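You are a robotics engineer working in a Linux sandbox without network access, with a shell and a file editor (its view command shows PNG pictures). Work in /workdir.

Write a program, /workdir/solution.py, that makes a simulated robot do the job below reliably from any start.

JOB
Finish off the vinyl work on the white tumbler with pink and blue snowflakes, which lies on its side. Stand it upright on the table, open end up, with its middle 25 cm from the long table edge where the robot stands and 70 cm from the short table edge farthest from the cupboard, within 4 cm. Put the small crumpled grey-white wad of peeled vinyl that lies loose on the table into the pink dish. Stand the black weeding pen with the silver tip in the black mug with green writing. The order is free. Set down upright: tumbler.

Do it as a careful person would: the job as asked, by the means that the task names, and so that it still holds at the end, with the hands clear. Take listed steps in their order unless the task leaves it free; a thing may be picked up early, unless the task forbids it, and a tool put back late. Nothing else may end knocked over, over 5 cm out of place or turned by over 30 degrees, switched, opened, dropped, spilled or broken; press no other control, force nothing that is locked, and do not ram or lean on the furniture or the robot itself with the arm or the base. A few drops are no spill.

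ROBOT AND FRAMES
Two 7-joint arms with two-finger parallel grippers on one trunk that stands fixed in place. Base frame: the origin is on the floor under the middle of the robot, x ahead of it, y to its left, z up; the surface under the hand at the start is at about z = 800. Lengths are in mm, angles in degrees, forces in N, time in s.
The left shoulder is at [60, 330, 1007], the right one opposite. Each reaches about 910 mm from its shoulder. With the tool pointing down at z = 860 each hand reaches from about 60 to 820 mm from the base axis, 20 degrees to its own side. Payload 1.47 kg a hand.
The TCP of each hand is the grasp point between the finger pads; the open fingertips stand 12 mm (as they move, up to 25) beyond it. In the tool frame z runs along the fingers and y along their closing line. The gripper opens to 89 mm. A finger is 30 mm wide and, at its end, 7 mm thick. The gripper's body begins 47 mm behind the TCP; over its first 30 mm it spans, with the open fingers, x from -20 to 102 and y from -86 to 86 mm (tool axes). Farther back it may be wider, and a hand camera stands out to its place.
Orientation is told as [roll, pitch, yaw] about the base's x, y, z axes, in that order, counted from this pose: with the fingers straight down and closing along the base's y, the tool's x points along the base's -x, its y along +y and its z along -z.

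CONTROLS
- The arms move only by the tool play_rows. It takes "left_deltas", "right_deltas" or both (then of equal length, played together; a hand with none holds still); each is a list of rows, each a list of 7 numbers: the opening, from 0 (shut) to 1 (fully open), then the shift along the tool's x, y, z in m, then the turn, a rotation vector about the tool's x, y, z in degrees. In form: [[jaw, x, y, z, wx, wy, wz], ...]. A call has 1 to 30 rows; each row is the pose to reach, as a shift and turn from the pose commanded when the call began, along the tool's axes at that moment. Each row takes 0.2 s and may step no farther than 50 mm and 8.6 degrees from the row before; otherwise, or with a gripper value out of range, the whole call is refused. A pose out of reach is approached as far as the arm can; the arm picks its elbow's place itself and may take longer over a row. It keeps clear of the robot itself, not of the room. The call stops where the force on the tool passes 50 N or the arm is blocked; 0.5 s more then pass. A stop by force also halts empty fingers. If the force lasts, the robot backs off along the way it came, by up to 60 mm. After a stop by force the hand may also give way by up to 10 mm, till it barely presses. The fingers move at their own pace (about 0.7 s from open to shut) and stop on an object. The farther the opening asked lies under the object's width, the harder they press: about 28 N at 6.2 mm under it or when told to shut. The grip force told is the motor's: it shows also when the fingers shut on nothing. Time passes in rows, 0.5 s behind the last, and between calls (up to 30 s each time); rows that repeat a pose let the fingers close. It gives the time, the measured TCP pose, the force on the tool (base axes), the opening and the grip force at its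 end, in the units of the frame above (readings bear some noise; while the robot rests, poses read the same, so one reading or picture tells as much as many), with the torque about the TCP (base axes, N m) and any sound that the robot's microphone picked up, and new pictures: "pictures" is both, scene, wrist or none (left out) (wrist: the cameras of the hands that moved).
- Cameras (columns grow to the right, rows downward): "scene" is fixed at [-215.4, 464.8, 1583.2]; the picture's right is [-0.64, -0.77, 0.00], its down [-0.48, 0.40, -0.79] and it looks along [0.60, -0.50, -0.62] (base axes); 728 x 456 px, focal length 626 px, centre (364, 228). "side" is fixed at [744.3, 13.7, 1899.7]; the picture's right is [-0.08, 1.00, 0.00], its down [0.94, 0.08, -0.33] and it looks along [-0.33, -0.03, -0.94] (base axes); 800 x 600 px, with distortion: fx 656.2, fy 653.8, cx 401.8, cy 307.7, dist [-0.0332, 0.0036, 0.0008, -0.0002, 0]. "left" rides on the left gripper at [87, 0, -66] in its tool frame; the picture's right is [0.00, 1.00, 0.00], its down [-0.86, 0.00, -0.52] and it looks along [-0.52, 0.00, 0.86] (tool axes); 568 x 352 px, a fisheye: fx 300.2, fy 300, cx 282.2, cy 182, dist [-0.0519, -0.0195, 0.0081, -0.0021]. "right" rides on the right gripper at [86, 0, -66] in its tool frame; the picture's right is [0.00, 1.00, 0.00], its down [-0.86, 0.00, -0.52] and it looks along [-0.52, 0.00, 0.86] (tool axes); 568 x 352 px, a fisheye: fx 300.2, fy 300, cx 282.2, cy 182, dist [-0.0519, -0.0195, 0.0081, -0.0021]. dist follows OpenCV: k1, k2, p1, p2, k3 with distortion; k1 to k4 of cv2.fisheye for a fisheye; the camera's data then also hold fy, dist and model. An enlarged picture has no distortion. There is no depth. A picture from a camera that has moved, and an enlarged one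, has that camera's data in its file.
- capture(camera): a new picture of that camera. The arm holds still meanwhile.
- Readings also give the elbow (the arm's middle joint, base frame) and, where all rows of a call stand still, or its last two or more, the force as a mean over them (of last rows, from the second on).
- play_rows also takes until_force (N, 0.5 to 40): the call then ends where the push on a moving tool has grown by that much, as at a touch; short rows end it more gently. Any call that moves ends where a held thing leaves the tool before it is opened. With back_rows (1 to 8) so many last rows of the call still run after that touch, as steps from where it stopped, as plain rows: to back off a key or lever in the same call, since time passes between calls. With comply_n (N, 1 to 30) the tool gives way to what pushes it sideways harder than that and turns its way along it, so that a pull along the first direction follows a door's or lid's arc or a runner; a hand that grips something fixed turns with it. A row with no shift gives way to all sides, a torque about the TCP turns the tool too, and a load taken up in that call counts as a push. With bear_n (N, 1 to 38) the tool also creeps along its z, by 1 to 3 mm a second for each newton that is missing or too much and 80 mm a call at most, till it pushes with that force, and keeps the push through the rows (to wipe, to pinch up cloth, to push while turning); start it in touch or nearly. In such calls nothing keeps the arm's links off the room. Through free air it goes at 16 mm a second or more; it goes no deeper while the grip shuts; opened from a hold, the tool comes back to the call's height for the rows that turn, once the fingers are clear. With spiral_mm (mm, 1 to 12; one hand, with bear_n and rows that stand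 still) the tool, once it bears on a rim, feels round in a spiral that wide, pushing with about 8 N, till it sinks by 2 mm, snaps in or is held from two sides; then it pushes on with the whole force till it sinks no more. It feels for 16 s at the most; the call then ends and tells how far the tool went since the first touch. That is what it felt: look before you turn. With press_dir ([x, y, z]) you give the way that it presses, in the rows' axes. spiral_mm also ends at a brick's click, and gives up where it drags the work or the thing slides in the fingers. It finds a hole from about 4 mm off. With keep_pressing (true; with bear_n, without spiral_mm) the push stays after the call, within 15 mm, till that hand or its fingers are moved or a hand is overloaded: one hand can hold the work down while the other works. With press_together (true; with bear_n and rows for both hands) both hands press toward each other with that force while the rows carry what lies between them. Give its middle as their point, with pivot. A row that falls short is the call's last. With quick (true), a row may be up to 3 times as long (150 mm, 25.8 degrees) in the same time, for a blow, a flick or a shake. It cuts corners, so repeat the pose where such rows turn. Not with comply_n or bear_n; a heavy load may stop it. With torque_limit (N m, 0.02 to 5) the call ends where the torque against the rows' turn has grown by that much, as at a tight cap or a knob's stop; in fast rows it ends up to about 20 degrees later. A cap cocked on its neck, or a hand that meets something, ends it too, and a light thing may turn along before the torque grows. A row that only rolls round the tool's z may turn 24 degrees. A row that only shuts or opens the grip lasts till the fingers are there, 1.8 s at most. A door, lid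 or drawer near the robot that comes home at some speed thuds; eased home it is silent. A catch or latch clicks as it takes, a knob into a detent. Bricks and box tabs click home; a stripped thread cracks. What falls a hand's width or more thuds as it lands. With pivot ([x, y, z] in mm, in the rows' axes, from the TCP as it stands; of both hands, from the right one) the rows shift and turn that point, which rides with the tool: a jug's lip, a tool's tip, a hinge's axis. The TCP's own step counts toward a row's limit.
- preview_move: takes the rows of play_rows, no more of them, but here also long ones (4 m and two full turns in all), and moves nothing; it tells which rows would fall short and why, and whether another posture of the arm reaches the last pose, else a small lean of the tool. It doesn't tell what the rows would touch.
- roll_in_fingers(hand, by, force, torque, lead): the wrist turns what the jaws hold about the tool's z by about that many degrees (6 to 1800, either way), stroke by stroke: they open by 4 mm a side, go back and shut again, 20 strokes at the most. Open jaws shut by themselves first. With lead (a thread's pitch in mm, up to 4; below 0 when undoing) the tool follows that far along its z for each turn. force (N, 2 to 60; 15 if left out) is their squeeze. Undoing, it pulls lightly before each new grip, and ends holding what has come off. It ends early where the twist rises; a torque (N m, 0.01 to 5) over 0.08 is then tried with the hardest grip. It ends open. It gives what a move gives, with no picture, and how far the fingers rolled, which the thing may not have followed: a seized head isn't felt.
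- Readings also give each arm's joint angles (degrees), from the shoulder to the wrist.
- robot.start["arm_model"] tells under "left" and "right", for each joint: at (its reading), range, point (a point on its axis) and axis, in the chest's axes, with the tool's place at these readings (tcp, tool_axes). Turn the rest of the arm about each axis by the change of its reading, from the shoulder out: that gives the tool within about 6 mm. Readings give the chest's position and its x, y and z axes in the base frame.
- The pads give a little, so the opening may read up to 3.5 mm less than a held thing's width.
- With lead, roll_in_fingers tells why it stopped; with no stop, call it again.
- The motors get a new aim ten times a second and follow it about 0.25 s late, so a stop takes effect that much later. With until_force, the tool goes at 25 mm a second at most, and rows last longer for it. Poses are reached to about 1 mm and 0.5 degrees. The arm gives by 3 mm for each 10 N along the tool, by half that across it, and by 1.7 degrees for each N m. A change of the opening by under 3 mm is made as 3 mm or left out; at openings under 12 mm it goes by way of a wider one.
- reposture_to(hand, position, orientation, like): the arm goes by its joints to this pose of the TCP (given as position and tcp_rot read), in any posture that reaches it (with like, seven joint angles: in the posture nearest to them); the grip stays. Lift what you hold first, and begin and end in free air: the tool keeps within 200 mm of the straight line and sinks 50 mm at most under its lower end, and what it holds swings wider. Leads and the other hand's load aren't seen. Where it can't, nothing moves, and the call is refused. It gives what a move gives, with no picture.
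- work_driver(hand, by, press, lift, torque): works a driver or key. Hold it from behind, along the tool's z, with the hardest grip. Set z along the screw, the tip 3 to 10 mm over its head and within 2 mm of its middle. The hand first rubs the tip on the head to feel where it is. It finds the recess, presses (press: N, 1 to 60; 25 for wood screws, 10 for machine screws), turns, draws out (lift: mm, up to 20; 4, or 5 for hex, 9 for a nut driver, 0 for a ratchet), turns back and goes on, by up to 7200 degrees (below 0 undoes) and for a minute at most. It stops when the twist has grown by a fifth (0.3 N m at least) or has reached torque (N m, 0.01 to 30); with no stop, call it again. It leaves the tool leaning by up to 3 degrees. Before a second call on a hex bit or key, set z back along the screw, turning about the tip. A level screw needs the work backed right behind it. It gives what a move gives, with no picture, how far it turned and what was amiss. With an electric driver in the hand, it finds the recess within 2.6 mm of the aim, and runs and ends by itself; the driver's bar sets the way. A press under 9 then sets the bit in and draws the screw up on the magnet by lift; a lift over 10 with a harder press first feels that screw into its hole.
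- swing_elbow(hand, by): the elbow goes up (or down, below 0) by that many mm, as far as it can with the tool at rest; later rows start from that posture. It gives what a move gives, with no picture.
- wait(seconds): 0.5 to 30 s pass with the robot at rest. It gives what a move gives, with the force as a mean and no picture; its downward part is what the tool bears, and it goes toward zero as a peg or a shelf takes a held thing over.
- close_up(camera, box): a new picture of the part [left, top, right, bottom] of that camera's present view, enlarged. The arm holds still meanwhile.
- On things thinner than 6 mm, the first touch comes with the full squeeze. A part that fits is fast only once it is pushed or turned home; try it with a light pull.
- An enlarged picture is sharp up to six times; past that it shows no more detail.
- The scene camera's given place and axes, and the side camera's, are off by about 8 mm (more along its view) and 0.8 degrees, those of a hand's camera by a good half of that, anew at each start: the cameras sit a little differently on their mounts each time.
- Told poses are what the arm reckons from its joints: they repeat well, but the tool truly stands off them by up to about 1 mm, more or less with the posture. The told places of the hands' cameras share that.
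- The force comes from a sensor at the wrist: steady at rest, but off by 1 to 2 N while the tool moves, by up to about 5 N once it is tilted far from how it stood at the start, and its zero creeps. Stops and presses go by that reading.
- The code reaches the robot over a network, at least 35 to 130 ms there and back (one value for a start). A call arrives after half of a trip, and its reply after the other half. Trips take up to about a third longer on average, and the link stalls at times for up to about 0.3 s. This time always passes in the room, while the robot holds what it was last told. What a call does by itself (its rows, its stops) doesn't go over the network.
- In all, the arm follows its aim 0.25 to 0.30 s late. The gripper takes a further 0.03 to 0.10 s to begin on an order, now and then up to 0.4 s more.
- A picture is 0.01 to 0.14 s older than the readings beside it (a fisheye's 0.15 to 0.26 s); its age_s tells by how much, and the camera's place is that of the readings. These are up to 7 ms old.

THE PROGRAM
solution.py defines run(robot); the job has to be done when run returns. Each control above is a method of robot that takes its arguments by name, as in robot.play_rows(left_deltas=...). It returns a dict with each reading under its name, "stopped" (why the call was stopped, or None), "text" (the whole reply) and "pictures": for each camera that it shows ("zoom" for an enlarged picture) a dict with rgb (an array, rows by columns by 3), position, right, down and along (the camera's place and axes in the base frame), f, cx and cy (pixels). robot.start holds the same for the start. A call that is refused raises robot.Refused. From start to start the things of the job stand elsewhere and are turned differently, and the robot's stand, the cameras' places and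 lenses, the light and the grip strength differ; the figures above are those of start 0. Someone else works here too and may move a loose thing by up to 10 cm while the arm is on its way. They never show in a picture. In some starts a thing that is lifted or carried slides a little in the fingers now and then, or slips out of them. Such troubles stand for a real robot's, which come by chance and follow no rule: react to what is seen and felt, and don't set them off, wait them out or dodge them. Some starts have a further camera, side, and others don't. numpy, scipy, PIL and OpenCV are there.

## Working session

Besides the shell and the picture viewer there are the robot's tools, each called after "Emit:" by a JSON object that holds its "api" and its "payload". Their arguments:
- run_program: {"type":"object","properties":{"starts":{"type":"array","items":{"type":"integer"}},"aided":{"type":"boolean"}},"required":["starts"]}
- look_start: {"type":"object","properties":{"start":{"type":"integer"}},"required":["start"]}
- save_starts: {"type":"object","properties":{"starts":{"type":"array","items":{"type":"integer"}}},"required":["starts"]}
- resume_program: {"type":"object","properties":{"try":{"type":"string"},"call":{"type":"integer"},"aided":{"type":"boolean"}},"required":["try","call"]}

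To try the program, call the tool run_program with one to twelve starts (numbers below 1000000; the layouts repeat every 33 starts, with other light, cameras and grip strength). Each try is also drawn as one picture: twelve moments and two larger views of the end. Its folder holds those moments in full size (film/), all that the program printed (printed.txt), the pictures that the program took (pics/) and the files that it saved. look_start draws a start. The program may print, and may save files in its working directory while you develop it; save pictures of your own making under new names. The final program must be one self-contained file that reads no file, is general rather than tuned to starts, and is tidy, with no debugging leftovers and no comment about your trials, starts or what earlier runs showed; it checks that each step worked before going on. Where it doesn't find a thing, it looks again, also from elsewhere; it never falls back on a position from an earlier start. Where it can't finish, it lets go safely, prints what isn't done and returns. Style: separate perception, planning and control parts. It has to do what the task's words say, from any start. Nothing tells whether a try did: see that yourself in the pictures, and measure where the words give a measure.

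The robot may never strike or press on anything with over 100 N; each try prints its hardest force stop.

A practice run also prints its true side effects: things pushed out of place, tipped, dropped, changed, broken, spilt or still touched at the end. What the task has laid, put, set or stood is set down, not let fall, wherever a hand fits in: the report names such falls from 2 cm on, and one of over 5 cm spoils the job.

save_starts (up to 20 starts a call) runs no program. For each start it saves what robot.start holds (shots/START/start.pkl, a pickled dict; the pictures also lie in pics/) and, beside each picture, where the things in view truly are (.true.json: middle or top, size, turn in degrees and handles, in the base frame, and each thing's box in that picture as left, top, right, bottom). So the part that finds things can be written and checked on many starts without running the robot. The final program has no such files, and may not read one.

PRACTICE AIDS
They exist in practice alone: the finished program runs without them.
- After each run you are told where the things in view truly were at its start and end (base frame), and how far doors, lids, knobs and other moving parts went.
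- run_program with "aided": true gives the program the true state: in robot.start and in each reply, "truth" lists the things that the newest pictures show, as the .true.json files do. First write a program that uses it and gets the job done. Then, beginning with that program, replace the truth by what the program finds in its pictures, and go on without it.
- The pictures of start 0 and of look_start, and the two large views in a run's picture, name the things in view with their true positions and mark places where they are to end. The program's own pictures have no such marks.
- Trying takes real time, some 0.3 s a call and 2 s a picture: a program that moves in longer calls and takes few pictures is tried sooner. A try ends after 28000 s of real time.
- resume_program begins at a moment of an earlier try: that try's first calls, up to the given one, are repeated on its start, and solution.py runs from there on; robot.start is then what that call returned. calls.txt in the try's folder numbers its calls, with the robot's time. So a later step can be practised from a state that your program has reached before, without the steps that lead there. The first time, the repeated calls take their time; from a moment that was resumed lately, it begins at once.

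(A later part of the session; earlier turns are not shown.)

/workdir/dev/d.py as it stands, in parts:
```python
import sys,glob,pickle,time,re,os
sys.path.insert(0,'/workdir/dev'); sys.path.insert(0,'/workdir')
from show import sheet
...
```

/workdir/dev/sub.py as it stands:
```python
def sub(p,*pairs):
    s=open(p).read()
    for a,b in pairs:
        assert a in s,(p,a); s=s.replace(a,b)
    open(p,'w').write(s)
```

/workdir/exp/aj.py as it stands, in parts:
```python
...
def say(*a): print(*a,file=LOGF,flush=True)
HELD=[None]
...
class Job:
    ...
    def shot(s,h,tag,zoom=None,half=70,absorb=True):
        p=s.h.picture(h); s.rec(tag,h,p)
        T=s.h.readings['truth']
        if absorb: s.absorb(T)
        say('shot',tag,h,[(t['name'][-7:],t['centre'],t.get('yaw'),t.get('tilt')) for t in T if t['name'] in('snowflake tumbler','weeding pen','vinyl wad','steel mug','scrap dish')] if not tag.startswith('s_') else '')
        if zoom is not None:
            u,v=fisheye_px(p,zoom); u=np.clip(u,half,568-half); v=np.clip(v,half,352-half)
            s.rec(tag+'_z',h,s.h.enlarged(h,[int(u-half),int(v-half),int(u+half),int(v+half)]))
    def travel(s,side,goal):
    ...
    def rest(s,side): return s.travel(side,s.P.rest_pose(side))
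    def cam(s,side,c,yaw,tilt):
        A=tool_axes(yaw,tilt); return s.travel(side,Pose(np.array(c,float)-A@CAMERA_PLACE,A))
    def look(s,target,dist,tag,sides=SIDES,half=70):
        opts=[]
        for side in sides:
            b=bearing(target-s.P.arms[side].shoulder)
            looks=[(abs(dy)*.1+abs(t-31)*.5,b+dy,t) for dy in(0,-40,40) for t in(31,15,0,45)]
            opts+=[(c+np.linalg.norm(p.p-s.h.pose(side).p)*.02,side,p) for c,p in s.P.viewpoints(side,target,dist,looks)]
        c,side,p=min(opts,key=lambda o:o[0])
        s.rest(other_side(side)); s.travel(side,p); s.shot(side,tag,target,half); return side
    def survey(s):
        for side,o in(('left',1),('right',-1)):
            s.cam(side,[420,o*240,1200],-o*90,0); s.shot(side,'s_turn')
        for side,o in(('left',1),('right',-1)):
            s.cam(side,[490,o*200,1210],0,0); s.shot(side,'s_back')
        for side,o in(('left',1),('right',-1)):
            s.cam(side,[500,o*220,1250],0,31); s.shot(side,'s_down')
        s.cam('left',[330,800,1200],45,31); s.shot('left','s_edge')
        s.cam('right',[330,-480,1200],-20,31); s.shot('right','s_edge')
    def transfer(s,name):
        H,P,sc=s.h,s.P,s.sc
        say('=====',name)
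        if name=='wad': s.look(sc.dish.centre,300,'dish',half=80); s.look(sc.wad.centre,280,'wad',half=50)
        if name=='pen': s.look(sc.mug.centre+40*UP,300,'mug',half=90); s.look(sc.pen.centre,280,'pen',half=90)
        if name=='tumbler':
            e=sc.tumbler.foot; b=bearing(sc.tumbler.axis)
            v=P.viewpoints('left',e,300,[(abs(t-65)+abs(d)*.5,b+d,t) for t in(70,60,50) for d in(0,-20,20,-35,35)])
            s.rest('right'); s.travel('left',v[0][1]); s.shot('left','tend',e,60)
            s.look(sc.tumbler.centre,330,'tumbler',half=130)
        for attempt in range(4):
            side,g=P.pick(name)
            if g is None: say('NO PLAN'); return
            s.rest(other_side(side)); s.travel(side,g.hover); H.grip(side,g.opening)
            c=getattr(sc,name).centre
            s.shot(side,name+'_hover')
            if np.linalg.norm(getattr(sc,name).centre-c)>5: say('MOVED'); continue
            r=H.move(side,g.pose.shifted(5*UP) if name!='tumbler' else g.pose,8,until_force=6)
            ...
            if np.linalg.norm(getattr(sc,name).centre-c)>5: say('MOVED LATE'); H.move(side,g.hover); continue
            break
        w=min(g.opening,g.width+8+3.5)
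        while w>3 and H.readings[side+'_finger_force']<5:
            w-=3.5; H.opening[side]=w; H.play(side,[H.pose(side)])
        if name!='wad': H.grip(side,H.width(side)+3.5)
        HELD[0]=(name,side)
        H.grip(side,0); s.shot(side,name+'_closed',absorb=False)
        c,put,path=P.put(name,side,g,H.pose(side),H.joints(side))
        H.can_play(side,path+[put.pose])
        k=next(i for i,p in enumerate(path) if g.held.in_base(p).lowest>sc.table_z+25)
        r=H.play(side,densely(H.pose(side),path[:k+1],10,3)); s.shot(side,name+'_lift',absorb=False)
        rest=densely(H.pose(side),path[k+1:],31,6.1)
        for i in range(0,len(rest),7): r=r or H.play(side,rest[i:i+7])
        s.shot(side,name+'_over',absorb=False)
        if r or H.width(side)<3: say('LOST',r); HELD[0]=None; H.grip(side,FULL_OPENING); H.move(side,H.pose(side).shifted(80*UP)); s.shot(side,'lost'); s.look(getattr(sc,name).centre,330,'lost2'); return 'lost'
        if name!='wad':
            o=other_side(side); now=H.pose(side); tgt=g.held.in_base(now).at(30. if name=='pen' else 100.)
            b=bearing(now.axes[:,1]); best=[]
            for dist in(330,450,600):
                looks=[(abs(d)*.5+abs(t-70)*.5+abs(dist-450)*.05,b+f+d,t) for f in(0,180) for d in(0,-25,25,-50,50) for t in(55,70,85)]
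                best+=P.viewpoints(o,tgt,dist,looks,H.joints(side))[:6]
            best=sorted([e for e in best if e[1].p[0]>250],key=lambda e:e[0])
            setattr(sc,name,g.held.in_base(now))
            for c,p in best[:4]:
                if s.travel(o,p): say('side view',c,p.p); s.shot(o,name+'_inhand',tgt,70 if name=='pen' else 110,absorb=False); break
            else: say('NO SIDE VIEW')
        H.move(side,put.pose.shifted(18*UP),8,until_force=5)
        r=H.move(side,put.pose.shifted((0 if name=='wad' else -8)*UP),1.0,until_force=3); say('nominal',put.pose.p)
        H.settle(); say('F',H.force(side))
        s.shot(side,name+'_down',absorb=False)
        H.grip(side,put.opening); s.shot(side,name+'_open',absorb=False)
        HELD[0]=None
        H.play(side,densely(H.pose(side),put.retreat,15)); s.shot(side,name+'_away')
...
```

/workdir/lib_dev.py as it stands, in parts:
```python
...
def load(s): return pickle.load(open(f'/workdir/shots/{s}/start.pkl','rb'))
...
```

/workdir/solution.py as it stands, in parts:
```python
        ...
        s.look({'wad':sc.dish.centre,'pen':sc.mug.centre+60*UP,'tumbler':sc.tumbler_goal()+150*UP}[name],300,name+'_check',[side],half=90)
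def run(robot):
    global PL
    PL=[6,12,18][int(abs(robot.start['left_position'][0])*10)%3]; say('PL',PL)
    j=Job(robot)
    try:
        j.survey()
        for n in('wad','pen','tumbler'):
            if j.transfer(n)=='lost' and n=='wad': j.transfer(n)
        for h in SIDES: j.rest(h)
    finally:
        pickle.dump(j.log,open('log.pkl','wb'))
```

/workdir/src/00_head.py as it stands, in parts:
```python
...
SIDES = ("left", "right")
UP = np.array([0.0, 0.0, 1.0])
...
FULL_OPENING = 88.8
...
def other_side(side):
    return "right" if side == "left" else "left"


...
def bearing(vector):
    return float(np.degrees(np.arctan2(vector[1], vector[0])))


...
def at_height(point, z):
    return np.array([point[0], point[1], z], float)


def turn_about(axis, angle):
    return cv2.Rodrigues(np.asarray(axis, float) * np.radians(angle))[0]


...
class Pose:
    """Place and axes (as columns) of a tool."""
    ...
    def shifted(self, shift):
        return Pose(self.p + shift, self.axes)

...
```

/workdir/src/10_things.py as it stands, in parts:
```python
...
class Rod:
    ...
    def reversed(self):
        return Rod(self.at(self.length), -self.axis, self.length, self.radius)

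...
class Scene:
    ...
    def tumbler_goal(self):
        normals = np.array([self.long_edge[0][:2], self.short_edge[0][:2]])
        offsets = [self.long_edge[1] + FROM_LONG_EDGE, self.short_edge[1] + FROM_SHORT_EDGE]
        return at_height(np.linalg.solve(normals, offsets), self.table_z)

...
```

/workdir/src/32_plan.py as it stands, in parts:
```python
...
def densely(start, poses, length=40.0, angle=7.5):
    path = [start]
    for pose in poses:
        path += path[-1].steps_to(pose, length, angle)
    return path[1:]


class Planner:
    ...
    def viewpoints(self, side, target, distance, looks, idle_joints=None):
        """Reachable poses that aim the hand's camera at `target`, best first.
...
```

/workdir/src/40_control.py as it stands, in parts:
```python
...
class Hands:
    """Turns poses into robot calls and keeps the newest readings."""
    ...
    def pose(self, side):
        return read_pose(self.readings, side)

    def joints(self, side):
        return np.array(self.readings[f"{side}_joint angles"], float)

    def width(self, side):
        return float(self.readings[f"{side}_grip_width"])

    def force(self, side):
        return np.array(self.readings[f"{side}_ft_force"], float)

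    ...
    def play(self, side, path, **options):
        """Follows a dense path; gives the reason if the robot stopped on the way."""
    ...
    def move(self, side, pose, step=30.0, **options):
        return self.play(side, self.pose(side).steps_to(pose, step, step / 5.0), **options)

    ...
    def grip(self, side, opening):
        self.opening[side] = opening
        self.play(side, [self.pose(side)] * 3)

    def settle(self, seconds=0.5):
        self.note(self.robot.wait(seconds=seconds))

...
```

```bash
cd /workdir; python3 - <<'E'
import sys; sys.path.insert(0,'/workdir/dev')
from sub import sub
sub('exp/aj.py',("""        s.cam('left',[330,800,1200],45,31)""","""        for side,o in(('left',1),('right',-1)):
            s.cam(side,[700,o*190,1220],0,31); s.shot(side,'s_far')
        s.cam('left',[330,800,1200],45,31)"""),
("def look(s,target,dist,tag,sides=SIDES,half=70):","def look(s,target,dist,tag,sides=SIDES,half=70,tilts=(31,15,0,45)):"),
("(abs(dy)*.1+abs(t-31)*.5,b+dy,t) for dy in(0,-40,40) for t in(31,15,0,45)","(abs(dy)*.1+3*i,b+dy,t) for dy in(0,-40,40) for i,t in enumerate(tilts)"),
("s.look(sc.mug.centre+40*UP,300,'mug',half=90)","s.look(sc.mug.centre+40*UP,320,'mug',half=100,tilts=(0,62,-5))"),
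("""            e=sc.tumbler.foot; b=bearing(sc.tumbler.axis)
            v=P.viewpoints('left',e,300,[(abs(t-65)+abs(d)*.5,b+d,t) for t in(70,60,50) for d in(0,-20,20,-35,35)])
            s.rest('right'); s.travel('left',v[0][1]); s.shot('left','tend',e,60)
""","""            for tag,r in(('tend',sc.tumbler),('topen',sc.tumbler.reversed())):
                e=r.foot; b=bearing(r.axis)
                looks=[(abs(t-75)+abs(d)*.5,b+d,t) for t in(85,75,65) for d in(0,-20,20,-35,35)]+[(abs(t+10)+abs(d)*.5,b+180+d,t) for t in(-15,-5) for d in(0,-20,20,-35,35)]
                v=sorted([(c,h,p) for h in SIDES for c,p in P.viewpoints(h,e,300,looks)],key=lambda e:e[0])
                for c,h,p in v[:3]:
                    s.rest(other_side(h))
                    if s.travel(h,p): s.shot(h,tag,e,60); break
"""),
("""        c,put,path=P.put(name,side,g,H.pose(side),H.joints(side))
""","""        if turn:
            a=H.pose(side); b=Pose(at_height(sc.tumbler_goal(),a.p[2]),turn_about(UP,turn)@a.axes)
            H.play(side,densely(a,[a.shifted(110*UP),b.shifted(110*UP),b.shifted(15*UP)],20,5)); H.move(side,b.shifted(-5*UP),1.,until_force=3); HELD[0]=None
            H.grip(side,FULL_OPENING); H.move(side,H.pose(side).shifted(120*UP)); s.shot(side,'turned'); return 'lost'
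        c,put,path=P.put(name,side,g,H.pose(side),H.joints(side))
"""),
("def transfer(s,name):","def transfer(s,name,turn=0):"),
("                if s.travel(o,p): say('side view'","                if s.travel(o,p): say('side view'"),
)
open('exp/e5.py','w').write('''def run(robot):
    k=int(abs(robot.start['left_position'][0])*10)%6
    j=Job(robot)
    try:
        j.survey()
        for n in('wad','pen','tumbler'):
            if n=='tumbler' and k<4: j.transfer(n,[100,-90,130,-120][k])
            if j.transfer(n)=='lost': j.transfer(n)
        for h in SIDES: j.rest(h)
    finally:
        pickle.dump(j.log,open('log.pkl','wb'))
''')
E
cat src/00_head.py src/10_things.py src/30_arm.py src/31_room.py src/32_plan.py src/40_control.py exp/aj.py exp/e5.py > solution.py; python3 -c "import solution"; python3 - <<'E'
from lib_dev import *
print([(s,int(abs(load(s)['left_position'][0])*10)%6) for s in range(23)])
E
```

```text
[(0, 4), (1, 4), (2, 4), (3, 4), (4, 0), (5, 3), (6, 5), (7, 2), (8, 3), (9, 3), (10, 2), (11, 1), (12, 3), (13, 4), (14, 2), (15, 2), (16, 3), (17, 1), (18, 0), (19, 5), (20, 0), (21, 2), (22, 3)]
```

Emit:
{"api": "run_program", "payload": {"starts": [4,6,10,11,12,13,14,16], "aided": true}}

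```text
start 4: the program ran to its end; ended at 375 s after 252 calls; force stops 0; side effects: none; picture: runs/008_start4/film.png
truly, at the start (base frame, mm): snowflake tumbler middle [638.0, 113.0, 837.0], turned -112.0 degrees; craft table top [630.0, 100.0, 800.0], turned -90.0 degrees; vinyl wad middle [402.0, 117.0, 806.0], turned 156.0 degrees; scrap dish middle [379.0, -131.0, 815.0], turned -94.0 degrees; weeding pen middle [248.0, -41.0, 807.0], turned -90.0 degrees; steel mug middle [355.0, -337.0, 844.0], turned -135.0 degrees; vinyl overhang middle [542.0, 151.0, 836.0], its own corners [[537.0, 152.0, 800.0], [538.0, 152.0, 800.0], [546.0, 149.0, 800.0], [546.0, 149.0, 800.0]], 39% lying open; weeding pen button middle [315.0, -40.0, 806.0], slid to -0.0 (shut 0.0, open 5.0); vinyl wad middle [378.0, -146.0, 811.0], turned -94.0 degrees; resin ball middle [502.0, 429.0, 823.0], turned -90.0 degrees
truly, at the end (base frame, mm): snowflake tumbler middle [431.0, 248.0, 903.0], turned -4.0 degrees; craft table top [630.0, 100.0, 800.0], turned -90.0 degrees; vinyl wad middle [378.0, -118.0, 810.0], turned 99.0 degrees; scrap dish middle [379.0, -131.0, 815.0], turned -94.0 degrees; weeding pen middle [348.0, -366.0, 873.0], turned 177.0 degrees; steel mug middle [355.0, -337.0, 844.0], turned -135.0 degrees; weeding pen button middle [332.0, -383.0, 936.0], slid to -0.0 (shut 0.0, open 5.0); epoxy cup middle [485.0, 600.0, 831.0], turned -90.0 degrees; resin ball middle [502.0, 429.0, 823.0], turned -90.0 degrees; paint brush middle [545.0, -530.0, 804.0], turned -2.0 degrees; microfibre cloth middle [543.0, -658.0, 803.0], its own corners [[466.0, -583.0, 803.0], [470.0, -730.0, 805.0], [617.0, -730.0, 804.0], [613.0, -583.0, 803.0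]], 100% lying open; vinyl squeegee middle [490.0, -451.0, 805.0], turned -82.0 degrees; epoxy brush middle [465.0, 790.0, 804.0], turned -87.0 degrees; heat gun switch middle [639.0, 685.0, 857.0], turned to -12.0 degrees (shut -12.0, open 12.0); eye bolt middle [550.0, 434.0, 808.0], turned 100.0 degrees; heat gun middle [613.0, 685.0, 827.0], turned -90.0 degrees
truly, parts that move: weeding pen button slides from 0 (shut) to 5 (open) mm: -0 at the start, -0 to -0 on the way, -0 at the end; UV lamp key slides from 0 (shut) to 2 (open) mm: -0 at the start, -0 to -0 on the way, -0 at the end; heat gun switch turns from -12 (shut) to 12 (open) degrees: -12 at the start, -12 to -12 on the way, -12 at the end; kitchen scale tare button slides from 0 (shut) to 2 (open) mm: -0 at the start, -0 to -0 on the way, -0 at the end; UV lamp tray slides from 0 (shut) to 85 (open) mm: 0 at the start, 0 to 0 on the way, 0 at the end

start 6: the program ran to its end; ended at 289 s after 187 calls; force stops 0; side effects: none; picture: runs/008_start6/film.png
truly, at the start (base frame, mm): snowflake tumbler middle [638.0, 113.0, 837.0], turned -112.0 degrees; craft table top [630.0, 100.0, 800.0], turned -90.0 degrees; vinyl wad middle [287.0, 208.0, 806.0], turned 67.0 degrees; scrap dish middle [446.0, 4.0, 815.0], turned -14.0 degrees; weeding pen middle [248.0, -41.0, 807.0], turned -90.0 degrees; steel mug middle [242.0, -362.0, 844.0], turned -164.0 degrees; vinyl wad middle [460.0, 1.0, 811.0], turned -14.0 degrees; vinyl overhang middle [542.0, 151.0, 836.0], its own corners [[537.0, 152.0, 800.0], [538.0, 152.0, 800.0], [546.0, 149.0, 800.0], [546.0, 149.0, 800.0]], 39% lying open; tumbler cradle middle [545.0, -320.0, 821.0], turned -90.0 degrees; size label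 middle [695.0, -362.0, 950.0], turned 0.0 degrees; resin ball middle [502.0, 429.0, 823.0], turned -90.0 degrees
truly, at the end (base frame, mm): snowflake tumbler middle [430.0, 250.0, 903.0], turned 146.0 degrees; craft table top [630.0, 100.0, 800.0], turned -90.0 degrees; vinyl wad middle [434.0, 5.0, 810.0], turned 43.0 degrees; scrap dish middle [446.0, 4.0, 815.0], turned -14.0 degrees; weeding pen middle [241.0, -379.0, 861.0], turned -173.0 degrees; steel mug middle [242.0, -362.0, 844.0], turned -164.0 degrees; weeding pen button middle [208.0, -410.0, 910.0], slid to -0.0 (shut 0.0, open 5.0); epoxy cup middle [485.0, 600.0, 831.0], turned -90.0 degrees; resin ball middle [502.0, 429.0, 823.0], turned -90.0 degrees; paint brush middle [545.0, -530.0, 804.0], turned -2.0 degrees; microfibre cloth middle [543.0, -658.0, 803.0], its own corners [[466.0, -583.0, 803.0], [470.0, -730.0, 805.0], [617.0, -730.0, 804.0], [613.0, -583.0, 803.0]], 100% lying open; vinyl squeegee middle [490.0, -451.0, 805.0], turned -82.0 degrees; epoxy brush middle [465.0, 790.0, 804.0], turned -87.0 degrees; heat gun switch middle [639.0, 685.0, 857.0], turned to -12.0 degrees (shut -12.0, open 12.0); eye bolt middle [550.0, 434.0, 808.0], turned 100.0 degrees; heat gun middle [613.0, 685.0, 827.0], turned -90.0 degrees
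truly, parts that move: weeding pen button slides from 0 (shut) to 5 (open) mm: -0 at the start, -0 to -0 on the way, -0 at the end; UV lamp key slides from 0 (shut) to 2 (open) mm: -0 at the start, -0 to -0 on the way, -0 at the end; heat gun switch turns from -12 (shut) to 12 (open) degrees: -12 at the start, -12 to -12 on the way, -12 at the end; kitchen scale tare button slides from 0 (shut) to 2 (open) mm: -0 at the start, -0 to -0 on the way, -0 at the end

start 10: the program ran to its end; ended at 377 s after 236 calls; force stops 0; side effects: none; picture: runs/008_start10/film.png
truly, at the start (base frame, mm): snowflake tumbler middle [638.0, 113.0, 837.0], turned -112.0 degrees; vinyl wad middle [456.0, 78.0, 806.0], turned -153.0 degrees; scrap dish middle [552.0, -139.0, 815.0], turned -48.0 degrees; weeding pen middle [248.0, -41.0, 807.0], turned -90.0 degrees; steel mug middle [253.0, -229.0, 844.0], turned 63.0 degrees; vinyl overhang middle [542.0, 151.0, 836.0], its own corners [[537.0, 152.0, 800.0], [538.0, 152.0, 800.0], [546.0, 149.0, 800.0], [546.0, 149.0, 800.0]], 39% lying open; weeding pen button middle [315.0, -40.0, 806.0], slid to -0.0 (shut 0.0, open 5.0); vinyl wad middle [562.0, -150.0, 811.0], turned -48.0 degrees; resin ball middle [502.0, 429.0, 823.0], turned -90.0 degrees; tumbler cradle middle [545.0, -320.0, 821.0], turned -90.0 degrees; eye bolt middle [550.0, 434.0, 808.0], turned 100.0 degrees; resin ball middle [620.0, 423.0, 826.0], turned -90.0 degrees; vinyl squeegee middle [490.0, -451.0, 805.0], turned -82.0 degrees
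truly, at the end (base frame, mm): snowflake tumbler middle [431.0, 249.0, 903.0], turned 139.0 degrees; craft table top [630.0, 100.0, 800.0], turned -90.0 degrees; vinyl wad middle [545.0, -128.0, 810.0], turned -177.0 degrees; scrap dish middle [552.0, -139.0, 815.0], turned -48.0 degrees; weeding pen middle [242.0, -222.0, 861.0], turned -136.0 degrees; steel mug middle [253.0, -229.0, 844.0], turned 63.0 degrees; epoxy cup middle [485.0, 600.0, 831.0], turned -90.0 degrees; paint brush middle [545.0, -530.0, 804.0], turned -2.0 degrees; microfibre cloth middle [543.0, -658.0, 803.0], its own corners [[466.0, -583.0, 803.0], [470.0, -730.0, 805.0], [617.0, -730.0, 804.0], [613.0, -583.0, 803.0]], 100% lying open; resin ball middle [502.0, 429.0, 823.0], turned -90.0 degrees; vinyl squeegee middle [490.0, -451.0, 805.0], turned -82.0 degrees; epoxy brush middle [465.0, 790.0, 804.0], turned -87.0 degrees; heat gun switch middle [639.0, 685.0, 857.0], turned to -12.0 degrees (shut -12.0, open 12.0); eye bolt middle [550.0, 434.0, 808.0], turned 100.0 degrees; weeding pen button middle [282.0, -245.0, 910.0], slid to -0.0 (shut 0.0, open 5.0); heat gun middle [613.0, 685.0, 827.0], turned -90.0 degrees
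truly, parts that move: weeding pen button slides from 0 (shut) to 5 (open) mm: -0 at the start, -0 to -0 on the way, -0 at the end; UV lamp key slides from 0 (shut) to 2 (open) mm: -0 at the start, -0 to -0 on the way, -0 at the end; heat gun switch turns from -12 (shut) to 12 (open) degrees: -12 at the start, -12 to -12 on the way, -12 at the end; kitchen scale tare button slides from 0 (shut) to 2 (open) mm: -0 at the start, -0 to -0 on the way, -0 at the end

start 11: the program ran to its end; ended at 410 s after 264 calls; force stops 0; side effects: none; picture: runs/008_start11/film.png
truly, at the start (base frame, mm): snowflake tumbler middle [638.0, 113.0, 837.0], turned -112.0 degrees; craft table top [630.0, 100.0, 800.0], turned -90.0 degrees; vinyl wad middle [383.0, 28.0, 806.0], turned -162.0 degrees; scrap dish middle [429.0, -95.0, 815.0], turned -84.0 degrees; weeding pen middle [248.0, -41.0, 807.0], turned -90.0 degrees; steel mug middle [253.0, -225.0, 844.0], turned -127.0 degrees; vinyl wad middle [431.0, -110.0, 811.0], turned -84.0 degrees; vinyl overhang middle [542.0, 151.0, 836.0], its own corners [[537.0, 152.0, 800.0], [538.0, 152.0, 800.0], [546.0, 149.0, 800.0], [546.0, 149.0, 800.0]], 39% lying open; tumbler cradle middle [545.0, -320.0, 821.0], turned -90.0 degrees
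truly, at the end (base frame, mm): snowflake tumbler middle [427.0, 245.0, 903.0], turned 147.0 degrees; craft table top [630.0, 100.0, 800.0], turned -90.0 degrees; vinyl wad middle [430.0, -83.0, 810.0], turned 146.0 degrees; scrap dish middle [429.0, -95.0, 815.0], turned -84.0 degrees; weeding pen middle [234.0, -239.0, 883.0], turned 158.0 degrees; steel mug middle [253.0, -225.0, 844.0], turned -127.0 degrees; epoxy cup middle [485.0, 600.0, 831.0], turned -90.0 degrees; resin ball middle [502.0, 429.0, 823.0], turned -90.0 degrees; paint brush middle [545.0, -530.0, 804.0], turned -2.0 degrees; microfibre cloth middle [543.0, -658.0, 803.0], its own corners [[466.0, -583.0, 803.0], [470.0, -730.0, 805.0], [617.0, -730.0, 804.0], [613.0, -583.0, 803.0]], 100% lying open; vinyl squeegee middle [490.0, -451.0, 805.0], turned -82.0 degrees; epoxy brush middle [465.0, 790.0, 804.0], turned -87.0 degrees; heat gun switch middle [639.0, 685.0, 857.0], turned to -12.0 degrees (shut -12.0, open 12.0); eye bolt middle [550.0, 434.0, 808.0], turned 100.0 degrees; heat gun middle [613.0, 685.0, 827.0], turned -90.0 degrees
truly, parts that move: weeding pen button slides from 0 (shut) to 5 (open) mm: -0 at the start, -0 to 3.7 on the way, -0 at the end; UV lamp key slides from 0 (shut) to 2 (open) mm: -0 at the start, -0 to -0 on the way, -0 at the end; heat gun switch turns from -12 (shut) to 12 (open) degrees: -12 at the start, -12 to -12 on the way, -12 at the end; kitchen scale tare button slides from 0 (shut) to 2 (open) mm: -0 at the start, -0 to -0 on the way, -0 at the end; weeding pen needle slides from 0 (shut) to 5 (open) mm: 5 at the start, 5 to 5 on the way, 5 at the end

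start 12: the program ran to its end; ended at 334 s after 217 calls; force stops 0; side effects: none; picture: runs/008_start12/film.png
truly, at the start (base frame, mm): snowflake tumbler middle [638.0, 113.0, 837.0], turned -111.0 degrees; craft table top [630.0, 100.0, 800.0], turned -90.0 degrees; vinyl wad middle [399.0, 61.0, 806.0], turned 115.0 degrees; scrap dish middle [508.0, -186.0, 815.0], turned 9.0 degrees; weeding pen middle [248.0, -41.0, 807.0], turned -90.0 degrees; steel mug middle [323.0, -191.0, 844.0], turned 1.0 degrees; vinyl overhang middle [542.0, 151.0, 836.0], its own corners [[537.0, 152.0, 800.0], [537.0, 152.0, 800.0], [546.0, 149.0, 800.0], [546.0, 149.0, 800.0]], 39% lying open; weeding pen button middle [315.0, -40.0, 806.0], slid to -0.0 (shut 0.0, open 5.0); vinyl wad middle [523.0, -183.0, 811.0], turned 9.0 degrees; resin ball middle [502.0, 429.0, 823.0], turned -90.0 degrees
truly, at the end (base frame, mm): snowflake tumbler middle [430.0, 249.0, 902.0], turned 145.0 degrees; craft table top [630.0, 100.0, 800.0], turned -90.0 degrees; vinyl wad middle [495.0, -185.0, 810.0], turned 112.0 degrees; scrap dish middle [508.0, -186.0, 815.0], turned 9.0 degrees; weeding pen middle [350.0, -184.0, 875.0], turned -77.0 degrees; steel mug middle [323.0, -191.0, 844.0], turned 1.0 degrees; epoxy cup middle [485.0, 600.0, 831.0], turned -90.0 degrees; resin ball middle [502.0, 429.0, 823.0], turned -90.0 degrees; paint brush middle [545.0, -530.0, 804.0], turned -2.0 degrees; microfibre cloth middle [543.0, -657.0, 803.0], its own corners [[466.0, -583.0, 803.0], [470.0, -730.0, 805.0], [617.0, -730.0, 804.0], [613.0, -583.0, 803.0]], 100% lying open; vinyl squeegee middle [490.0, -451.0, 805.0], turned -82.0 degrees; epoxy brush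 middle [465.0, 790.0, 804.0], turned -87.0 degrees; heat gun switch middle [639.0, 685.0, 857.0], turned to -12.0 degrees (shut -12.0, open 12.0); eye bolt middle [550.0, 434.0, 808.0], turned 100.0 degrees; heat gun middle [613.0, 685.0, 827.0], turned -90.0 degrees; long vinyl strip middle [396.0, 243.0, 875.0], its own corners [[396.0, 262.0, 924.0], [402.0, 226.0, 813.0], [406.0, 222.0, 815.0], [394.0, 257.0, 925.0]], 22% lying open
truly, parts that move: weeding pen button slides from 0 (shut) to 5 (open) mm: -0 at the start, -0 to -0 on the way, -0 at the end; UV lamp key slides from 0 (shut) to 2 (open) mm: -0 at the start, -0 to -0 on the way, -0 at the end; heat gun switch turns from -12 (shut) to 12 (open) degrees: -12 at the start, -12 to -12 on the way, -12 at the end; kitchen scale tare button slides from 0 (shut) to 2 (open) mm: -0 at the start, -0 to -0 on the way, -0 at the end

start 13: the program ran to its end; ended at 251 s after 167 calls; force stops 0; side effects: snowflake tumbler was let fall 2 cm into its place; picture: runs/008_start13/film.png
truly, at the start (base frame, mm): snowflake tumbler middle [638.0, 163.0, 837.0], turned -112.0 degrees; craft table top [630.0, 150.0, 800.0], turned -90.0 degrees; vinyl wad middle [250.0, -51.0, 806.0], turned 91.0 degrees; scrap dish middle [396.0, -12.0, 815.0], turned 72.0 degrees; weeding pen middle [248.0, 9.0, 807.0], turned -90.0 degrees; steel mug middle [244.0, -178.0, 844.0], turned 6.0 degrees; vinyl overhang middle [542.0, 201.0, 836.0], its own corners [[538.0, 202.0, 800.0], [538.0, 202.0, 800.0], [546.0, 199.0, 800.0], [546.0, 199.0, 800.0]], 39% lying open; vinyl wad middle [400.0, 2.0, 811.0], turned 72.0 degrees; tumbler cradle middle [545.0, -270.0, 821.0], turned -90.0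 degrees
truly, at the end (base frame, mm): snowflake tumbler middle [432.0, 296.0, 903.0], turned 149.0 degrees; craft table top [630.0, 150.0, 800.0], turned -90.0 degrees; vinyl wad middle [389.0, -23.0, 810.0], turned 117.0 degrees; scrap dish middle [396.0, -12.0, 815.0], turned 72.0 degrees; weeding pen middle [268.0, -170.0, 875.0], turned -75.0 degrees; steel mug middle [244.0, -178.0, 844.0], turned 6.0 degrees; epoxy cup middle [485.0, 650.0, 831.0], turned -90.0 degrees; resin ball middle [502.0, 479.0, 823.0], turned -90.0 degrees; microfibre cloth middle [543.0, -608.0, 803.0], its own corners [[466.0, -533.0, 803.0], [470.0, -680.0, 805.0], [617.0, -680.0, 804.0], [613.0, -533.0, 803.0]], 100% lying open; eye bolt middle [550.0, 484.0, 808.0], turned 100.0 degrees; paint brush middle [545.0, -480.0, 804.0], turned -2.0 degrees; long vinyl strip middle [398.0, 289.0, 876.0], its own corners [[397.0, 307.0, 925.0], [403.0, 273.0, 814.0], [407.0, 269.0, 816.0], [395.0, 302.0, 926.0]], 21% lying open; vinyl squeegee middle [490.0, -401.0, 805.0], turned -82.0 degrees; epoxy brush middle [465.0, 840.0, 804.0], turned -87.0 degrees; heat gun switch middle [639.0, 735.0, 857.0], turned to -12.0 degrees (shut -12.0, open 12.0); resin ball middle [620.0, 473.0, 826.0], turned -90.0 degrees
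truly, parts that move: weeding pen button slides from 0 (shut) to 5 (open) mm: -0 at the start, -0 to -0 on the way, -0 at the end; UV lamp key slides from 0 (shut) to 2 (open) mm: -0 at the start, -0 to -0 on the way, -0 at the end; heat gun switch turns from -12 (shut) to 12 (open) degrees: -12 at the start, -12 to -12 on the way, -12 at the end

start 14: the program ran to its end; ended at 352 s after 216 calls; force stops 0; side effects: none; picture: runs/008_start14/film.png
truly, at the start (base frame, mm): snowflake tumbler middle [638.0, 113.0, 837.0], turned -112.0 degrees; craft table top [630.0, 100.0, 800.0], turned -90.0 degrees; vinyl wad middle [319.0, 120.0, 806.0], turned -16.0 degrees; scrap dish middle [467.0, -94.0, 815.0], turned -1.0 degrees; weeding pen middle [248.0, -41.0, 807.0], turned -90.0 degrees; steel mug middle [232.0, -199.0, 844.0], turned -56.0 degrees; vinyl overhang middle [542.0, 151.0, 836.0], its own corners [[537.0, 152.0, 800.0], [538.0, 152.0, 800.0], [546.0, 149.0, 800.0], [546.0, 149.0, 800.0]], 39% lying open; resin ball middle [502.0, 429.0, 823.0], turned -90.0 degrees; eye bolt middle [550.0, 434.0, 808.0], turned 100.0 degrees; weeding pen button middle [315.0, -40.0, 806.0], slid to -0.0 (shut 0.0, open 5.0); vinyl wad middle [482.0, -94.0, 811.0], turned -1.0 degrees; resin ball middle [620.0, 423.0, 826.0], turned -90.0 degrees; tool tray middle [609.0, 454.0, 804.0], turned -77.0 degrees
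truly, at the end (base frame, mm): snowflake tumbler middle [430.0, 251.0, 903.0], turned 25.0 degrees; craft table top [630.0, 100.0, 800.0], turned -90.0 degrees; vinyl wad middle [454.0, -93.0, 810.0], turned -17.0 degrees; scrap dish middle [467.0, -94.0, 815.0], turned -1.0 degrees; weeding pen middle [273.0, -199.0, 875.0], turned -71.0 degrees; steel mug middle [232.0, -199.0, 844.0], turned -56.0 degrees; epoxy cup middle [485.0, 600.0, 831.0], turned -90.0 degrees; resin ball middle [502.0, 429.0, 823.0], turned -90.0 degrees; paint brush middle [545.0, -530.0, 804.0], turned -2.0 degrees; microfibre cloth middle [543.0, -658.0, 803.0], its own corners [[466.0, -583.0, 803.0], [470.0, -730.0, 805.0], [617.0, -730.0, 804.0], [613.0, -583.0, 803.0]], 100% lying open; vinyl squeegee middle [490.0, -451.0, 805.0], turned -82.0 degrees; epoxy brush middle [465.0, 790.0, 804.0], turned -87.0 degrees; heat gun switch middle [639.0, 685.0, 857.0], turned to -12.0 degrees (shut -12.0, open 12.0); eye bolt middle [550.0, 434.0, 808.0], turned 100.0 degrees; heat gun middle [613.0, 685.0, 827.0], turned -90.0 degrees; short vinyl strip middle [397.0, 261.0, 872.0], its own corners [[395.0, 237.0, 817.0], [405.0, 278.0, 929.0], [408.0, 281.0, 927.0], [394.0, 242.0, 815.0]], 23% lying open
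truly, parts that move: weeding pen button slides from 0 (shut) to 5 (open) mm: -0 at the start, -0 to -0 on the way, -0 at the end; UV lamp key slides from 0 (shut) to 2 (open) mm: -0 at the start, -0 to -0 on the way, -0 at the end; heat gun switch turns from -12 (shut) to 12 (open) degrees: -12 at the start, -12 to -12 on the way, -12 at the end
solution.py:815: RuntimeWarning: invalid value encountered in arcsin
  t=min(T,key=lambda t:np.linalg.norm(P.p-t['centre'])); say('     IN',HELD[0][0],o['t'],P.to_tool(t['centre']),'tilt',t['tilt'],'tool',round(np.degrees(np.arcsin(P.axes[2,0])),1),'w',o[h+'_grip_width'],'z',t['foot_top_z'][0])

start 16: the program ran to its end; ended at 337 s after 213 calls; force stops 0; side effects: none; picture: runs/008_start16/film.png
truly, at the start (base frame, mm): snowflake tumbler middle [688.0, 113.0, 837.0], turned -112.0 degrees; vinyl wad middle [416.0, -9.0, 806.0], turned -23.0 degrees; scrap dish middle [581.0, -162.0, 815.0], turned -151.0 degrees; weeding pen middle [298.0, -41.0, 807.0], turned -90.0 degrees; steel mug middle [393.0, -186.0, 844.0], turned -36.0 degrees; weeding pen button middle [365.0, -40.0, 806.0], slid to -0.0 (shut 0.0, open 5.0); vinyl overhang middle [592.0, 151.0, 836.0], its own corners [[587.0, 152.0, 800.0], [588.0, 152.0, 800.0], [596.0, 149.0, 800.0], [596.0, 149.0, 800.0]], 39% lying open; vinyl wad middle [568.0, -170.0, 811.0], turned -151.0 degrees; tumbler cradle middle [595.0, -320.0, 821.0], turned -90.0 degrees
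truly, at the end (base frame, mm): snowflake tumbler middle [480.0, 242.0, 903.0], turned 146.0 degrees; craft table top [680.0, 100.0, 800.0], turned -90.0 degrees; vinyl wad middle [591.0, -155.0, 810.0], turned -29.0 degrees; scrap dish middle [581.0, -162.0, 815.0], turned -151.0 degrees; weeding pen middle [428.0, -176.0, 873.0], turned -49.0 degrees; steel mug middle [393.0, -186.0, 844.0], turned -36.0 degrees; epoxy cup middle [535.0, 600.0, 831.0], turned -90.0 degrees; resin ball middle [552.0, 429.0, 823.0], turned -90.0 degrees; vinyl squeegee middle [540.0, -451.0, 805.0], turned -82.0 degrees; epoxy brush middle [515.0, 790.0, 804.0], turned -87.0 degrees; paint brush middle [595.0, -530.0, 804.0], turned -2.0 degrees; microfibre cloth middle [593.0, -658.0, 803.0], its own corners [[516.0, -583.0, 803.0], [520.0, -730.0, 805.0], [667.0, -730.0, 804.0], [663.0, -583.0, 803.0]], 100% lying open; eye bolt middle [600.0, 434.0, 808.0], turned 100.0 degrees
truly, parts that move: weeding pen button slides from 0 (shut) to 5 (open) mm: -0 at the start, -0 to -0 on the way, -0 at the end; UV lamp key slides from 0 (shut) to 2 (open) mm: -0 at the start, -0 to -0 on the way, -0 at the end; heat gun switch turns from -12 (shut) to 12 (open) degrees: -12 at the start, -12 to -12 on the way, -12 at the end
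```

```bash
cd /workdir; grep -nE "LOST|MOVED|NO |STOP|left the tool|force passed|fall short" runs/008_*/trace.txt | cut -c1-230 | grep -v "preview" | sed 's/runs.008_//;s/.trace.txt//' | head -50; echo; sed -n '/===== tumbler/,$p' runs/008_start13/trace.txt | grep -E "IN |nominal|^F|LOST" | cut -c1-150| tail -22
```

```text
start10:125:NO ROUTE right [ 337.5  -65.1 1098.9]
start10:126:NO ROUTE right [ 316.  -105.1 1139.1]
start10:127:NO SIDE VIEW
start10:141:NO ROUTE left [ 243.6 -236.7 1062.1]
start10:144:NO ROUTE left [ 340.  600. 1140.]
start10:146:TRAVEL STOP it found no way there; nothing moved
start10:147:NO ROUTE left [ 340.  600. 1140.]
start10:149:TRAVEL STOP it found no way there; nothing moved
start10:150:NO ROUTE left [ 340.  600. 1140.]
start10:151:NO ROUTE right [375.9 157.2 951.7]
start10:152:NO ROUTE left [ 600.   127.3 1065.6]
start10:154:NO ROUTE left [652.2 107.3 926.7]
start10:161:MOVED LATE
start10:163:NO ROUTE left [691.7 195.5 926.7]
start10:249:TRAVEL STOP fell short
start11:118:   162.1 play l 4 [293.0, -41.8, 865.7] F [0.1, 0.3, -0.2] w 0.0 22.0 stopped in row 4 (left hand): the held thing left the tool; the commanded pose is now the measured one
start11:122:LOST stopped in row 4 (left hand): the held thing left the tool; the commanded pose is now the measured one
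start13:126:TRAVEL STOP stopped in row 5 (left hand): the arm was blocked (arm near the other arm); the commanded pose is now the measured one
start14:128:TRAVEL STOP it found no way there; nothing moved
start4:62:   90.5 play l 4 [402.4, 117.8, 857.0] F [0.1, 0.1, -0.4] w 0.0 21.5 stopped in row 4 (left hand): the held thing left the tool; the commanded pose is now the measured one
start4:66:LOST stopped in row 4 (left hand): the held thing left the tool; the commanded pose is now the measured one
start4:181:TRAVEL STOP it found no way there; nothing moved
start4:185:NO ROUTE left [ 340.  600. 1140.]
start4:186:NO ROUTE right [ 436.6  194.4 1004.2]
start4:187:NO ROUTE left [ 340.  600. 1140.]
start4:188:NO ROUTE right [ 465.2  182.8 1021.5]
start4:189:NO ROUTE left [ 340.  600. 1140.]
start4:190:NO ROUTE right [375.9 157.2 951.7]
start4:191:NO ROUTE left [ 340.  600. 1140.]
start4:193:TRAVEL STOP it found no way there; nothing moved
start4:213:   263.2 play l 30 [486.3, 214.0, 952.5] F [-0.1, -0.2, -0.4] w 0.0 22.5 stopped in row 22 (left hand): the held thing left the tool; the commanded pose is now the measured one heard: thud

     IN tumbler 198.2 [-7.4 -0.   6.1] tilt 90 tool -5.2 w 73.7 z 799.0
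     IN tumbler 200.3 [-7.3  0.4  6.5] tilt 90 tool -5.1 w 73.7 z 828.0
     IN tumbler 202.5 [-7.4  0.2  5.9] tilt 64 tool 21.5 w 73.7 z 819.0
     IN tumbler 204.6 [-7.9 -0.   5.9] tilt 33 tool 53.0 w 73.7 z 822.0
     IN tumbler 206.6 [-8.  -0.4  6.3] tilt 1 tool 85.2 w 73.7 z 829.0
     IN tumbler 207.5 [-8.  -0.1  6. ] tilt 0 tool 84.8 w 73.7 z 825.0
     IN tumbler 217.3 [-8.3  0.4  6.2] tilt 0 tool 85.3 w 73.7 z 818.0
     IN tumbler 222.0 [-7.3 -0.2  6.1] tilt 0 tool 85.1 w 73.7 z 800.0
nominal [432.5 304.3 910.4]
F [-0.7 -0.4 -1. ]
     IN tumbler 224.6 [-7.3 -4.1  7.8] tilt 0 tool 85.1 w 88.9 z 800.0
```

```bash
cd /workdir; sed -n '/===== tumbler/,$p' runs/008_start13/trace.txt | cut -c1-210| tail -38 | grep -v "^shot"; echo; sed -n '/===== tumbler/,$p' runs/008_start6/trace.txt | cut -c1-210| grep -v "^shot" | tail -22 | head -14
```

```text
     IN tumbler 200.3 [-7.3  0.4  6.5] tilt 90 tool -5.1 w 73.7 z 828.0
   202.5 play l 7 [574.0, 207.1, 915.8] F [-0.6, 0.3, -3.1] w 73.7 27.2 
     IN tumbler 202.5 [-7.4  0.2  5.9] tilt 64 tool 21.5 w 73.7 z 819.0
   204.6 play l 7 [504.1, 256.7, 945.3] F [-0.7, 0.0, -3.5] w 73.7 27.4 
     IN tumbler 204.6 [-7.9 -0.   5.9] tilt 33 tool 53.0 w 73.7 z 822.0
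   206.6 play l 7 [432.5, 305.0, 940.5] F [-0.2, -0.3, -3.8] w 73.7 28.1 
     IN tumbler 206.6 [-8.  -0.4  6.3] tilt 1 tool 85.2 w 73.7 z 829.0
   207.5 play l 1 [431.6, 303.6, 935.5] F [-1.1, 0.1, -3.6] w 73.7 28.5 
     IN tumbler 207.5 [-8.  -0.1  6. ] tilt 0 tool 84.8 w 73.7 z 825.0
   209.8 play r 6 [340.6, -600.5, 1140.5] F [-0.3, 0.6, 0.0] w 88.9 0.0 
   213.5 repo r 0 [314.0, 48.5, 1110.3] F [-0.2, -0.1, -0.3] w 88.9 0.1 
   216.1 play r 9 [529.3, 156.7, 1076.6] F [0.1, -0.2, -0.5] w 88.9 0.1 
side view 18.5 [ 529.5  155.5 1077.2]
   217.3 play l 1 [433.1, 304.6, 928.8] F [-0.5, 0.0, -3.7] w 73.7 27.7 
     IN tumbler 217.3 [-8.3  0.4  6.2] tilt 0 tool 85.3 w 73.7 z 818.0
   222.0 play l 27 [432.5, 303.8, 910.8] F [-0.8, -0.3, -1.0] w 73.7 27.5 stopped in row 20 (left hand): the force on the tool changed by as much as was asked; the commanded pose now lies on the row's line, as 
     IN tumbler 222.0 [-7.3 -0.2  6.1] tilt 0 tool 85.1 w 73.7 z 800.0
nominal [432.5 304.3 910.4]
F [-0.7 -0.4 -1. ]
   224.6 play l 3 [432.0, 304.3, 910.9] F [-0.5, -0.3, -0.7] w 88.9 0.0 
     IN tumbler 224.6 [-7.3 -4.1  7.8] tilt 0 tool 85.1 w 88.9 z 800.0
   228.2 play l 14 [474.9, 376.9, 1028.3] F [-0.7, -0.1, -0.9] w 88.9 0.1 
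   229.6 play l 3 [474.9, 377.0, 1028.0] F [-0.4, -0.2, -0.9] w 88.9 0.0 
   235.1 play r 20 [356.4, -530.4, 1134.2] F [-0.6, 0.1, -0.1] w 88.9 0.0 
   236.3 play r 2 [339.3, -600.4, 1140.4] F [-0.5, 0.4, -0.3] w 88.9 0.0 
   238.8 play l 8 [325.7, 304.8, 1110.0] F [-0.4, -0.2, -1.0] w 88.9 0.1 
   242.4 repo l 0 [464.4, 297.3, 1148.9] F [0.1, 0.1, 0.1] w 88.9 0.0 
   244.5 play l 7 [389.8, 303.4, 1148.0] F [-0.4, 0.0, 0.0] w 88.9 0.1 
   246.9 play l 7 [465.9, 296.6, 1148.9] F [-0.1, -0.1, 0.2] w 88.9 0.1 
   248.7 repo l 0 [340.3, 599.9, 1140.3] F [0.1, -0.2, -0.2] w 88.9 0.0 
   250.6 play l 6 [339.6, 600.0, 1140.3] F [-0.3, -0.1, 0.1] w 88.9 0.1 

     IN tumbler 247.4 [-8.4  0.   6.3] tilt 0 tool 85.1 w 73.4 z 823.0
   252.9 play r 20 [511.6, 42.7, 1085.0] F [0.3, -1.4, 2.2] w 88.7 0.0 
   254.1 play r 2 [531.1, 106.2, 1076.5] F [0.3, -1.5, 2.2] w 88.7 0.0 
side view 18.5 [ 531.7  106.3 1076.6]
   255.2 play l 1 [432.2, 254.1, 928.5] F [-2.0, -0.1, -3.0] w 73.4 27.2 
     IN tumbler 255.2 [-7.9  0.2  6.8] tilt 1 tool 84.6 w 73.4 z 817.0
   260.0 play l 27 [432.8, 254.6, 911.5] F [-1.7, -0.3, -0.4] w 73.4 28.3 stopped in row 21 (left hand): the force on the tool changed by as much as was asked; the commanded pose now lies on the row's line, as 
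     IN tumbler 260.0 [-8.   0.1  6.1] tilt 0 tool 85.0 w 73.4 z 800.0
nominal [432.5 254.3 910.4]
F [-1.8 -0.3 -0.5]
   262.5 play l 3 [432.4, 254.3, 911.6] F [-1.6, 0.2, -0.7] w 88.7 0.0 
     IN tumbler 262.5 [-8.1 -0.1  5.7] tilt 0 tool 85.0 w 88.7 z 800.0
   266.1 play l 14 [474.5, 327.1, 1027.9] F [-2.0, 0.2, -0.3] w 88.7 0.1 
   267.4 play l 3 [474.5, 327.1, 1027.5] F [-2.0, 0.3, -0.4] w 88.7 0.0 
```

View /workdir/runs/008_start13/film.png

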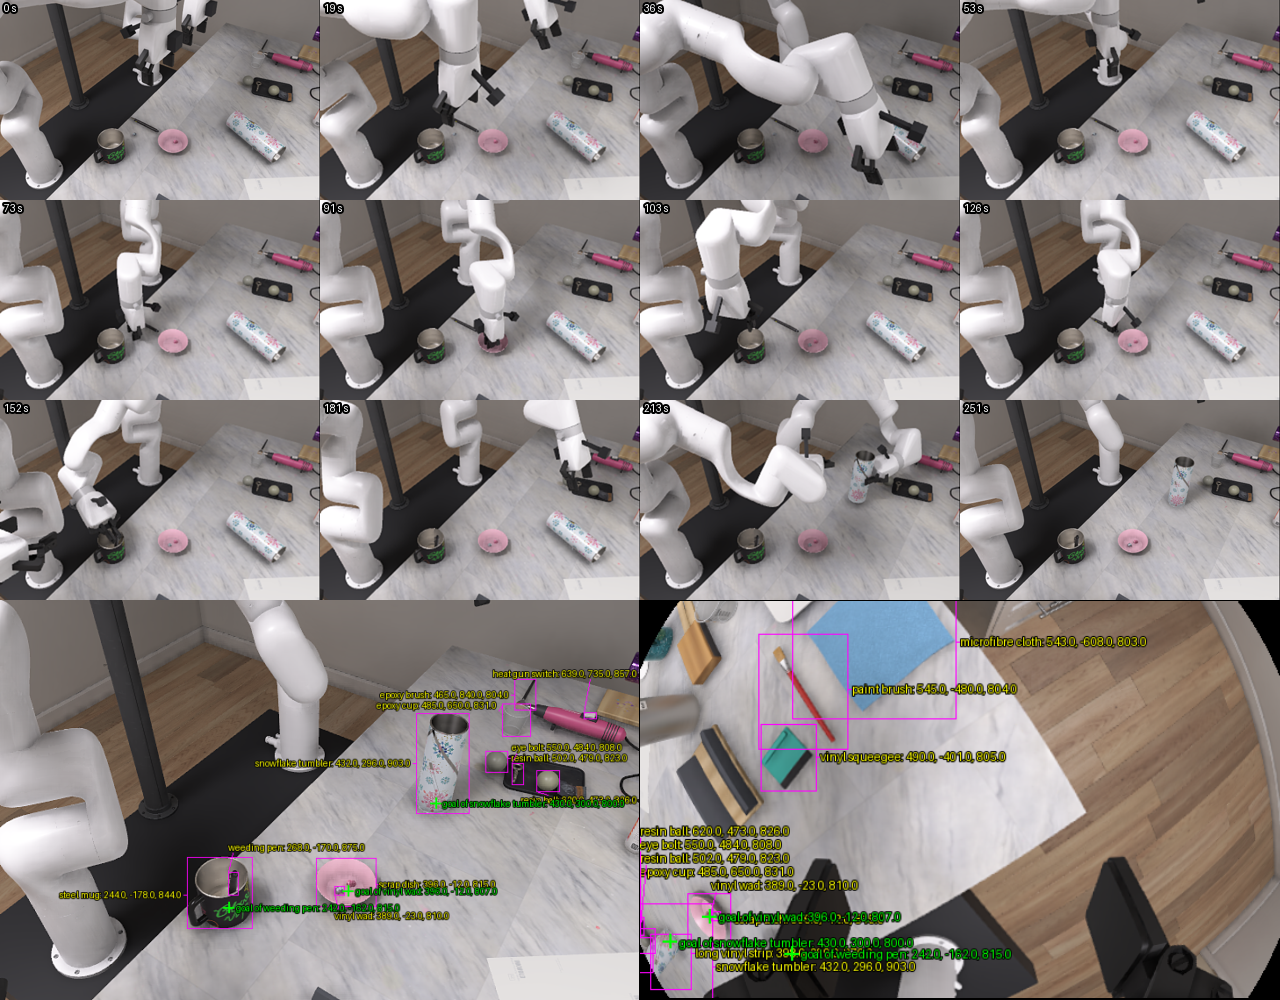

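```bash
cd /workdir; grep -nE " 2(1[5-9]|2[0-9])\.[0-9]" runs/008_start13/calls.txt | cut -c1-150; cat > /tmp/r.py <<'E'
def run(robot):
    H=Hands(robot); H.readings=dict(robot.start)
    def p(tag):
        t=[t for t in H.readings['truth'] if t['name']=='snowflake tumbler']
        o=[t for t in H.readings['truth'] if t['name']=='vinyl overhang']
        print(tag,H.readings['t'],H.width('left'),H.force('left'),t and (t[0]['centre'],t[0]['tilt'],t[0]['foot_top_z']),o and o[0]['centre'])
    H.settle(); p('a')
    for w in (70,74,77,80,84,88.8):
        H.opening['left']=w; H.play('left',[H.pose('left')]); p(w)
    for k in range(4): H.settle(1.); p('w')
E
cat src/00_head.py src/10_things.py src/40_control.py /tmp/r.py > solution.py
```

```text
146:146 216.1 s play_rows
147:147 216.2 s capture
148:148 216.3 s close_up
149:149 217.3 s play_rows
150:150 222.0 s play_rows
151:151 223.1 s wait
152:152 223.2 s capture
153:153 224.6 s play_rows
154:154 224.8 s capture
155:155 228.2 s play_rows
156:156 228.3 s capture
157:157 229.6 s play_rows
```

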